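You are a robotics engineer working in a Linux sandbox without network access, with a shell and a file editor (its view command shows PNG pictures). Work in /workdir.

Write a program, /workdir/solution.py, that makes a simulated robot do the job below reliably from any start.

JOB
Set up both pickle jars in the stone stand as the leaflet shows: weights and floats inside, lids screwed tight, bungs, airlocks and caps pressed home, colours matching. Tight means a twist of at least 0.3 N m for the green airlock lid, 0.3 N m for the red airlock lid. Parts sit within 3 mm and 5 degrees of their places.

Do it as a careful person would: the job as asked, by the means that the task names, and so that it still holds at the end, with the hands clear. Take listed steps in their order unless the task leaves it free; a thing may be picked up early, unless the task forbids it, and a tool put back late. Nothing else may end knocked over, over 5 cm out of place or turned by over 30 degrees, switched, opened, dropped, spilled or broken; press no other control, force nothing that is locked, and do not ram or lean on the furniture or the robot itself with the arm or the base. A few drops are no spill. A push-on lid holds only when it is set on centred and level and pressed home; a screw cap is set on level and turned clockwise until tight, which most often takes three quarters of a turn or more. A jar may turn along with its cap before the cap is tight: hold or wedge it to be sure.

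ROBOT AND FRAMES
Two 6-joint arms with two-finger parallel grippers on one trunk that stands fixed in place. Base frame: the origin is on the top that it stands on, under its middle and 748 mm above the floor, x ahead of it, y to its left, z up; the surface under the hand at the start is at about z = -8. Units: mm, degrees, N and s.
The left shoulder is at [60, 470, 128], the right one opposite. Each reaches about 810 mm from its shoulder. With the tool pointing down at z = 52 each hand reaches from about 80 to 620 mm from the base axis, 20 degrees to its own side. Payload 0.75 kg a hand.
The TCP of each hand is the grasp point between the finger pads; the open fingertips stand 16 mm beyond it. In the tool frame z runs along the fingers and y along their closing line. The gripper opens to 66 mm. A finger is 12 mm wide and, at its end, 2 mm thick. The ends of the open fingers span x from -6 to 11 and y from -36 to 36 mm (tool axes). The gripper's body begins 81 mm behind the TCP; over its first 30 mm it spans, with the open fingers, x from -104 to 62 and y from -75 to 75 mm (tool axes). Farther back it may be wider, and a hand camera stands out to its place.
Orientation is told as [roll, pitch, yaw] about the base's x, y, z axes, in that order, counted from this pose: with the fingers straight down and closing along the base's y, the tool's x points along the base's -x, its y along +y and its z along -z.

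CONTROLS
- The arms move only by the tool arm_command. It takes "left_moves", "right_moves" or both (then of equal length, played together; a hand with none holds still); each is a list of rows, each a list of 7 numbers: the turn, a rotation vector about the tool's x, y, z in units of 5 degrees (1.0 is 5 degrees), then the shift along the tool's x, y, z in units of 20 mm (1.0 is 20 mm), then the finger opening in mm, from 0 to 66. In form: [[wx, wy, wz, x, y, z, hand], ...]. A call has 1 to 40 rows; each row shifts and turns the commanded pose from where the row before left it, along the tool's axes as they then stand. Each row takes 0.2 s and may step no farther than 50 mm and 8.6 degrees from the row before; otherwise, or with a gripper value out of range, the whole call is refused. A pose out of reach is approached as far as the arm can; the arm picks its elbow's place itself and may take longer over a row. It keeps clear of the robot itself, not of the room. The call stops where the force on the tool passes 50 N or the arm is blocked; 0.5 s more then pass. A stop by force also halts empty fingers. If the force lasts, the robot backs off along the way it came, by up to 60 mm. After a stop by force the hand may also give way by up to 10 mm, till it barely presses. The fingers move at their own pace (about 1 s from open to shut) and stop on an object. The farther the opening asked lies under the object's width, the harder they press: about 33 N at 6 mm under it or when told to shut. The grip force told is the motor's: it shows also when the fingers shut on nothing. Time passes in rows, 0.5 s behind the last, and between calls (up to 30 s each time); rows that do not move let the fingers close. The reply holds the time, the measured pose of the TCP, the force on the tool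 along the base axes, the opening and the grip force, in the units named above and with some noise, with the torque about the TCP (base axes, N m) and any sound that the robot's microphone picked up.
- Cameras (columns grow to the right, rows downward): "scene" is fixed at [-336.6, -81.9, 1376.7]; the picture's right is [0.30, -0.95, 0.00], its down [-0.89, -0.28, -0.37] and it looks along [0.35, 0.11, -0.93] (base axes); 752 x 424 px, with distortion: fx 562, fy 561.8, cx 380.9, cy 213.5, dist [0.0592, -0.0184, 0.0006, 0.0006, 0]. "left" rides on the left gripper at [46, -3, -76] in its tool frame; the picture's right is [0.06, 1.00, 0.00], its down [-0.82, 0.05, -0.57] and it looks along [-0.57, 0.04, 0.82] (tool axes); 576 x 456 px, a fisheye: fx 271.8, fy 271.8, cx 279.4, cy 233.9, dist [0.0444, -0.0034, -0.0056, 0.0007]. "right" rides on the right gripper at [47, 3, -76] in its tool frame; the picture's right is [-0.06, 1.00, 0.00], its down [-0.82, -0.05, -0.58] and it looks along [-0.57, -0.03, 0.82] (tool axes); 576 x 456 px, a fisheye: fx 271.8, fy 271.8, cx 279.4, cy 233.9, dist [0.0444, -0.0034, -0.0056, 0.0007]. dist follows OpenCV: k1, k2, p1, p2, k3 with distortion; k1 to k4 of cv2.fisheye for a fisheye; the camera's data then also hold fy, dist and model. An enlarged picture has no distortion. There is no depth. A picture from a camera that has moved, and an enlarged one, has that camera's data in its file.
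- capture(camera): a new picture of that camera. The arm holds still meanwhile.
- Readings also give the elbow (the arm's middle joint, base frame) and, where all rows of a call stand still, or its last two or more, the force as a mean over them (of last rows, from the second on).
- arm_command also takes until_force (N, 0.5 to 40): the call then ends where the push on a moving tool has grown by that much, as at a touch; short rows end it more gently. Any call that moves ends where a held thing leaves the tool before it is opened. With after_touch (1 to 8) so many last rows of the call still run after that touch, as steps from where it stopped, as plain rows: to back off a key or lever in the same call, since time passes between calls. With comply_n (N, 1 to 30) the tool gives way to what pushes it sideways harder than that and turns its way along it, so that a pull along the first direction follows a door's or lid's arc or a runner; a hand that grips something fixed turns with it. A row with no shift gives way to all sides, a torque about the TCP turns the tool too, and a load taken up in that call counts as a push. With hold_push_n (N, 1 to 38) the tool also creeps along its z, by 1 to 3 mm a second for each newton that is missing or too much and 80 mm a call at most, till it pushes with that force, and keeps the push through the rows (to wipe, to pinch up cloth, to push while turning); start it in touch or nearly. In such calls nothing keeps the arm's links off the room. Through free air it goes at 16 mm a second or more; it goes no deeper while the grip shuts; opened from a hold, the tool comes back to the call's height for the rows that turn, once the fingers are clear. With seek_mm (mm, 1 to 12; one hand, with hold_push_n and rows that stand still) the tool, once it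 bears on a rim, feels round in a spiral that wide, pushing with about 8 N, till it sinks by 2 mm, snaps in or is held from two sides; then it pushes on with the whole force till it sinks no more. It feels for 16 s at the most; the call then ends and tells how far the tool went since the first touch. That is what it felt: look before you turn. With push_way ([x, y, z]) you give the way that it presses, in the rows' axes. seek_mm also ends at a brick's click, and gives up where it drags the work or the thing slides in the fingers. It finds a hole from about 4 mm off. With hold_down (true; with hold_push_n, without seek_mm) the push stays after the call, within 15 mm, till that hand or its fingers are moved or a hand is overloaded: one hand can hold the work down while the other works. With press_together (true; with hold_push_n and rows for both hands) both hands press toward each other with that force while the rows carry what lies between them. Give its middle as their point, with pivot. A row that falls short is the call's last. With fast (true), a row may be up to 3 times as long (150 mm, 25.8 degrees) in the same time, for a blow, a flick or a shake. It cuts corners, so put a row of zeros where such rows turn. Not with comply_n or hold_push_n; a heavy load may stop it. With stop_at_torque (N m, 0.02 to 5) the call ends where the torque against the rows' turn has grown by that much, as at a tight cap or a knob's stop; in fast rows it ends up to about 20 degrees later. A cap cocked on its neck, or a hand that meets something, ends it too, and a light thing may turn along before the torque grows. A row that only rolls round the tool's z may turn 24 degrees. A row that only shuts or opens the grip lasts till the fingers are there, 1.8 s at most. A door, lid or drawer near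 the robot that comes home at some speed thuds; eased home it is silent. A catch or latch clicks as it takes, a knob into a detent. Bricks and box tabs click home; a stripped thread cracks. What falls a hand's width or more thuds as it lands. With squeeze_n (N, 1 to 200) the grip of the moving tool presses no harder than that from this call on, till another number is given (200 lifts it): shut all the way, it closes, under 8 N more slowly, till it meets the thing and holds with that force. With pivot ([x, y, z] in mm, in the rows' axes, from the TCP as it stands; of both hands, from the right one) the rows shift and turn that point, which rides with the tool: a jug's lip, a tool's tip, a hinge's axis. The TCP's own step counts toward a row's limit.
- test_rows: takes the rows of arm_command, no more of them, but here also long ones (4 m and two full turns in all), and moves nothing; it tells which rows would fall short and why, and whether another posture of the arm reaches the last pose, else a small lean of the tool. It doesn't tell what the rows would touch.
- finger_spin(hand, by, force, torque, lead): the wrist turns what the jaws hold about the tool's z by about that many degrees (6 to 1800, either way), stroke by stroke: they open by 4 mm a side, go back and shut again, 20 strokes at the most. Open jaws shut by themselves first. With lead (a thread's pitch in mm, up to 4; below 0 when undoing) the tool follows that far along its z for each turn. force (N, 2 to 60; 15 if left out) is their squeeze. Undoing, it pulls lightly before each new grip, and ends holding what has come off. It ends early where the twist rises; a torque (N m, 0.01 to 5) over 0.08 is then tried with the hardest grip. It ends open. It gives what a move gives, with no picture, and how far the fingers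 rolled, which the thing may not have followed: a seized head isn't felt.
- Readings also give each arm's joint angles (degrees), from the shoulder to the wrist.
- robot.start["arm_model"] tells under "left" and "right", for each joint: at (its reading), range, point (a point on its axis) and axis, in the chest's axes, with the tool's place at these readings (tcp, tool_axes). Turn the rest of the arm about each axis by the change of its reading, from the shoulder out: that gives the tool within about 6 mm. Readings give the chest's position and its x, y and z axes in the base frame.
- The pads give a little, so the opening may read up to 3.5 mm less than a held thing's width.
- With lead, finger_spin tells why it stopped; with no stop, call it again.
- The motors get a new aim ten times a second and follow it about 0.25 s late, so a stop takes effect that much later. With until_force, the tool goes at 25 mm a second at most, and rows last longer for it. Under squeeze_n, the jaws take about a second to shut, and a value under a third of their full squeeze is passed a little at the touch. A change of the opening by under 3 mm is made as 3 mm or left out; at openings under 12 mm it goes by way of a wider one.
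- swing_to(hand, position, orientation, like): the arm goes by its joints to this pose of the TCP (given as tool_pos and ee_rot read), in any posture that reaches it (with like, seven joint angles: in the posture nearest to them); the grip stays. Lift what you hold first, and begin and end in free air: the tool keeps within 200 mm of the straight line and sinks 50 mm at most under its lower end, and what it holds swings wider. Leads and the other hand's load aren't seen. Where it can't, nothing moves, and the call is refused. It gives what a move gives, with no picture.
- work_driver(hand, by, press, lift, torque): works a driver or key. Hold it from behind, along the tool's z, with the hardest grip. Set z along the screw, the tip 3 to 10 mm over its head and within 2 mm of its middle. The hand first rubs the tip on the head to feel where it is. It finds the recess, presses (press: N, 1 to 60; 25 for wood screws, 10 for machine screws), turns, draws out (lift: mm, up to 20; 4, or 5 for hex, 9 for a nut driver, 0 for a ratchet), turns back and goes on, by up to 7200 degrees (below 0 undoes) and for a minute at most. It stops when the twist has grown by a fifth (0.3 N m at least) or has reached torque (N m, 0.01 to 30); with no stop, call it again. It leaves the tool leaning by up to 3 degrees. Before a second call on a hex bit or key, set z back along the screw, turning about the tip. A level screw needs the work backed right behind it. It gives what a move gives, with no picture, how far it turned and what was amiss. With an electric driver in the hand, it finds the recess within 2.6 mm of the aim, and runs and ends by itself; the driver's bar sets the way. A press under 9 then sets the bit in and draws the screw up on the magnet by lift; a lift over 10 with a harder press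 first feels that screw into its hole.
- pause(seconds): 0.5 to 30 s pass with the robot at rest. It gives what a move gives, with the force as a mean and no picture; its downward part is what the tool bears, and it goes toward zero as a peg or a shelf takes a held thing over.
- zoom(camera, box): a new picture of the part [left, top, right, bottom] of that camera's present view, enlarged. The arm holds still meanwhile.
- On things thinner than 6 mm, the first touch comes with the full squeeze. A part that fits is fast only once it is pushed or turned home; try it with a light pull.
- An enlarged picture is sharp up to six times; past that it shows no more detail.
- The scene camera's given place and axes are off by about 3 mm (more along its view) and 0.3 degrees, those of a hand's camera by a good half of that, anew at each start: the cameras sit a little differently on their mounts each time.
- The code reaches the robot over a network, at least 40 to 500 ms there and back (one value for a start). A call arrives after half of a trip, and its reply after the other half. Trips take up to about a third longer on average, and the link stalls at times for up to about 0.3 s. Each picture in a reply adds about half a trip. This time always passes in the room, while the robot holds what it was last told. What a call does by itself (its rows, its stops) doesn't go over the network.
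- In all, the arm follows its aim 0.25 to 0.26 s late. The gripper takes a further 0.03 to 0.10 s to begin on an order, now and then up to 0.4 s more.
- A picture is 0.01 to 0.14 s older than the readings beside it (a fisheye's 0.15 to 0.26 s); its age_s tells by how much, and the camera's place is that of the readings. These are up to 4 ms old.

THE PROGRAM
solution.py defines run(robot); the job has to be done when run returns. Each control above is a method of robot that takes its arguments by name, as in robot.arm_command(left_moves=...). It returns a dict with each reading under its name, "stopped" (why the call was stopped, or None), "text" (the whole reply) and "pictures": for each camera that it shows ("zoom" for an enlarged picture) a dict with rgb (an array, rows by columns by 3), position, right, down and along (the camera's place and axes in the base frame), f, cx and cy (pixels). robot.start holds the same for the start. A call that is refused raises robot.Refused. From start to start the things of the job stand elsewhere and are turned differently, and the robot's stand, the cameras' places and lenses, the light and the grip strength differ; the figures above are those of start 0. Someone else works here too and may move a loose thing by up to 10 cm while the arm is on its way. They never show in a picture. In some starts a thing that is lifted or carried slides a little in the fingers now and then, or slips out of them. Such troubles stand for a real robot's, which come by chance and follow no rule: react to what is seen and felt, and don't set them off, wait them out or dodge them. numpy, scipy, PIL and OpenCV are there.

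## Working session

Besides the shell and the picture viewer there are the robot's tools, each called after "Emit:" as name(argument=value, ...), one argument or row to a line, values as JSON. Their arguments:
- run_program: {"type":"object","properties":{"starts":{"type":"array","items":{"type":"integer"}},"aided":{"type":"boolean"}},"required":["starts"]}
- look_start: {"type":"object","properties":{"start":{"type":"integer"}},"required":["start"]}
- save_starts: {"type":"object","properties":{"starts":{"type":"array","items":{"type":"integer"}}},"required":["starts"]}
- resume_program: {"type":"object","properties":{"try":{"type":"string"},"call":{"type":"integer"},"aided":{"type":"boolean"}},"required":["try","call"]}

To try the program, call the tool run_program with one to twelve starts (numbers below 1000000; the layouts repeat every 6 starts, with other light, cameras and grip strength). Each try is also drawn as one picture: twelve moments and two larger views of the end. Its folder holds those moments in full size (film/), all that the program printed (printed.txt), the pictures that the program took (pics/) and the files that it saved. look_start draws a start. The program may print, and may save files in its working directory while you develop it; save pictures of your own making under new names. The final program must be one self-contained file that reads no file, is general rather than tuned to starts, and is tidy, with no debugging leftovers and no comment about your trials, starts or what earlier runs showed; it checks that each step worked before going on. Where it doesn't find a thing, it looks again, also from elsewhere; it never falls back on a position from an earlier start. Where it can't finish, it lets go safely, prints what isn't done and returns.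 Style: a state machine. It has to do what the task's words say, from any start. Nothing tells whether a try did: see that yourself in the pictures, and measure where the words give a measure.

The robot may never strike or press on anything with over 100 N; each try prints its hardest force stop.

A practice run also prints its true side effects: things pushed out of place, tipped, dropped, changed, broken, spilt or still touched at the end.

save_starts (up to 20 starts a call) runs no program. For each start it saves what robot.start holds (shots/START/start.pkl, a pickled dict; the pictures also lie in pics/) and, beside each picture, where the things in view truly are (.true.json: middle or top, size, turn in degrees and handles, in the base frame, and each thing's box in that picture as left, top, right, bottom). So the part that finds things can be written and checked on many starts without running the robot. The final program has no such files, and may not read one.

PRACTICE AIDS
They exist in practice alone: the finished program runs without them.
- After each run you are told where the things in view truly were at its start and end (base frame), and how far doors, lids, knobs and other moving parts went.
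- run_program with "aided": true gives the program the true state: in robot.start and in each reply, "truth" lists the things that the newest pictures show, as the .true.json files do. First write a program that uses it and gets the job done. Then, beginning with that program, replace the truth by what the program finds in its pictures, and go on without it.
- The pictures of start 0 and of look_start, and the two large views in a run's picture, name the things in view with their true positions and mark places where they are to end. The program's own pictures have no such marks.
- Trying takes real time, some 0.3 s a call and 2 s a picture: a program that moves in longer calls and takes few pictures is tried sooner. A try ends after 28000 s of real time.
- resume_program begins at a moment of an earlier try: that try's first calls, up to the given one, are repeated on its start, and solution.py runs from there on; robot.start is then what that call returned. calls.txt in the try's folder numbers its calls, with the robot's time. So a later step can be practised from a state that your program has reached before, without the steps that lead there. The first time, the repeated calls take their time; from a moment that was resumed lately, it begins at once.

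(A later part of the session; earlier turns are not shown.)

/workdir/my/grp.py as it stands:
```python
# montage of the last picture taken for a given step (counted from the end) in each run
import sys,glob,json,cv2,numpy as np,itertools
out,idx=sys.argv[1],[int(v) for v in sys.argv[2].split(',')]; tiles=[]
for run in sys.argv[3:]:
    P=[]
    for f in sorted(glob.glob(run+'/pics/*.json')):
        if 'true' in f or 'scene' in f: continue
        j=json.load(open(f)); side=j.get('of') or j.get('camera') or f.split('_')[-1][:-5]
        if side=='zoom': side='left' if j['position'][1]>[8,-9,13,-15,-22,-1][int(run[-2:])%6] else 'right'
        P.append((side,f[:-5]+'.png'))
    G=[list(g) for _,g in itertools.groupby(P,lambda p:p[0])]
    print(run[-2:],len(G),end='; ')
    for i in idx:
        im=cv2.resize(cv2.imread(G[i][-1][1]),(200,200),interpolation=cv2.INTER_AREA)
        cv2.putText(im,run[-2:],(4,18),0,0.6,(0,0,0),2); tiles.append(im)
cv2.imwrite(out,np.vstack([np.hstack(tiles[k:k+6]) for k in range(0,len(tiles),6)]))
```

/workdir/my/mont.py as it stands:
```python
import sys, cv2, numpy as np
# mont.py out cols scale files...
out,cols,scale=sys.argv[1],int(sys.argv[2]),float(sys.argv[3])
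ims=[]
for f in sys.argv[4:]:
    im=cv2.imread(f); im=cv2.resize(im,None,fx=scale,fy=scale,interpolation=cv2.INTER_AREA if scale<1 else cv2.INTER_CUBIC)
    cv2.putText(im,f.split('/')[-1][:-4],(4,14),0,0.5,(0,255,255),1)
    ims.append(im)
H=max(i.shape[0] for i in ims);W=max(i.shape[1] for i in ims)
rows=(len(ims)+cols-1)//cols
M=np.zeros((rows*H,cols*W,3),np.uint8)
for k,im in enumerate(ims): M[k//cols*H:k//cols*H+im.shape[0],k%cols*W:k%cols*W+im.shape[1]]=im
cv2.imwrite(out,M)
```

```bash
cd /workdir && sed -i "s/int(run\[-2:\])/int(run.split('start')[1])/; s/run\[-2:\]/run.split('start')[1]/g" my/grp.py && python3 my/grp.py my/floats038.png -4,-3 runs/038_start9* runs/038_start1*; echo; python3 my/grp.py my/weights038.png -12,-11 runs/038_start93 runs/038_start99 runs/038_start98; python3 -c "
import cv2,numpy as np
cv2.imwrite('my/hidden038.png',np.vstack([cv2.imread('my/floats038.png'),cv2.imread('my/weights038.png')]))"; ls runs/038_start104/pics | grep png | head -34 | tr '\n' ' '
```

```text
93 18; 94 18; 95 18; 96 20; 97 18; 98 18; 99 18; 100 18; 101 18; 102 20; 103 18; 104 18; 
93 18; 99 18; 98 18; 000_left.png 000_right.png 000_scene.png 007_zoom.png 009_zoom.png 012_zoom.png 014_zoom.png 017_zoom.png 022_zoom.png 025_zoom.png 028_zoom.png 030_zoom.png 035_zoom.png 038_zoom.png 048_left.png 051_left.png 054_left.png 067_left.png 072_left.png 074_left.png 088_left.png 091_zoom.png 092_zoom.png 097_zoom.png 099_zoom.png 108_right.png 111_right.png 114_right.png 123_right.png 126_zoom.png 127_zoom.png 132_zoom.png 134_zoom.png 140_zoom.png 
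```

View /workdir/my/hidden038.png

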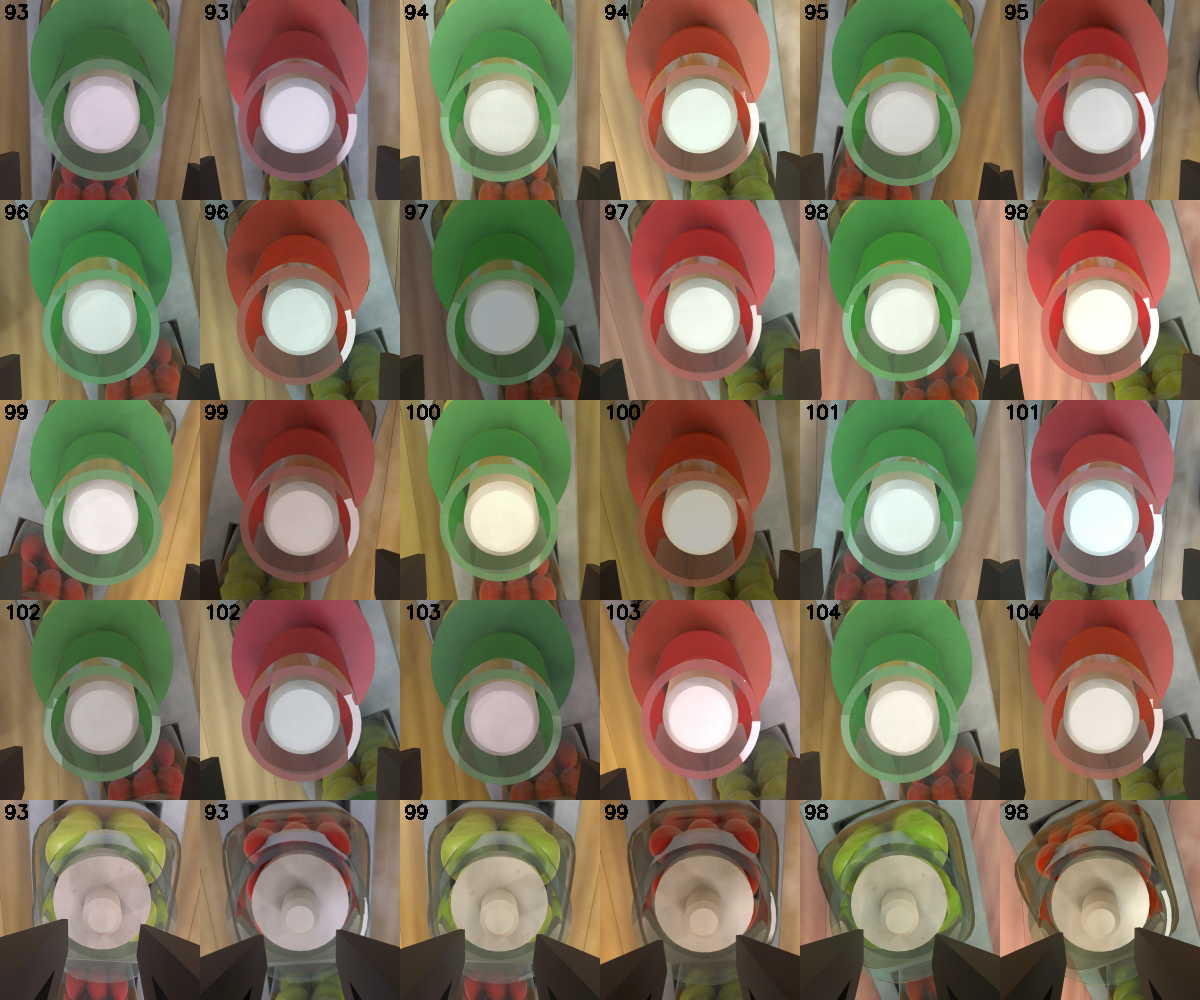

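```bash
cd /workdir && python3 my/mont.py my/jar104.png 4 0.6 runs/038_start104/pics/{054,067,074,088}_left.png; sed -n 52,90p runs/038_start104/calls.txt | awk '{printf "%s:%s ", $1, $4}'
```

```text
52:arm_command 53:capture 54:arm_command 55:test_rows 56:arm_command 57:capture 58:arm_command 59:capture 60:arm_command 61:arm_command 62:arm_command 63:arm_command 64:arm_command 65:arm_command 66:arm_command 67:arm_command 68:arm_command 69:arm_command 70:capture 71:arm_command 72:arm_command 73:zoom 74:zoom 75:arm_command 76:test_rows 77:arm_command 78:zoom 79:arm_command 80:zoom 81:arm_command 82:arm_command 83:arm_command 84:arm_command 85:arm_command 86:arm_command 87:capture 88:test_rows 89:arm_command 90:capture 
```

View /workdir/my/jar104.png

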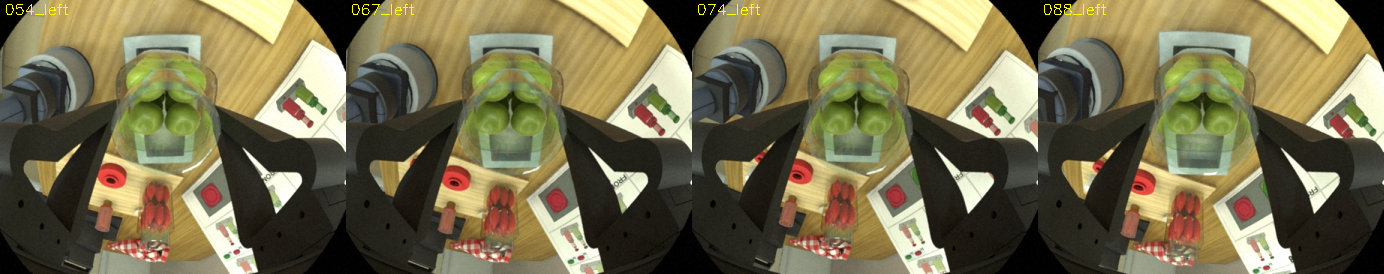

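```bash
cd /workdir && rm -rf __pycache__ && md5sum solution.py runs/036_start81/solution.py runs/038_start104/solution.py && grep -n -E "^(import|from) " solution.py && grep -c -i -E "truth|open\(|imwrite|debug" solution.py; cat runs/036_start*/printed.txt runs/038_start*/printed.txt | sed -E 's/^(green|red) [a-z]+: //; s/ at [0-9.]+ N m//' | sort | uniq -c; grep -h -o -E "[0-9.]+ N m" runs/03[68]_start*/printed.txt | sort | sed -n '1p;$p'
```

```text
5cba41d233d2de74ab77d0b1d11afaa4  solution.py
5cba41d233d2de74ab77d0b1d11afaa4  runs/036_start81/solution.py
5cba41d233d2de74ab77d0b1d11afaa4  runs/038_start104/solution.py
10:import collections
11:import functools
12:import itertools
13:import re
15:import cv2
16:import numpy as np
17:from scipy.optimize import lsq_linear
18:from scipy.spatial import ConvexHull
19:from scipy.spatial.transform import Rotation
0
     24 Both jars are set up.
      1 it did not go in
      2 it does not get tight
      9 it is not where it was
     48 tight
0.39 N m
0.82 N m
```

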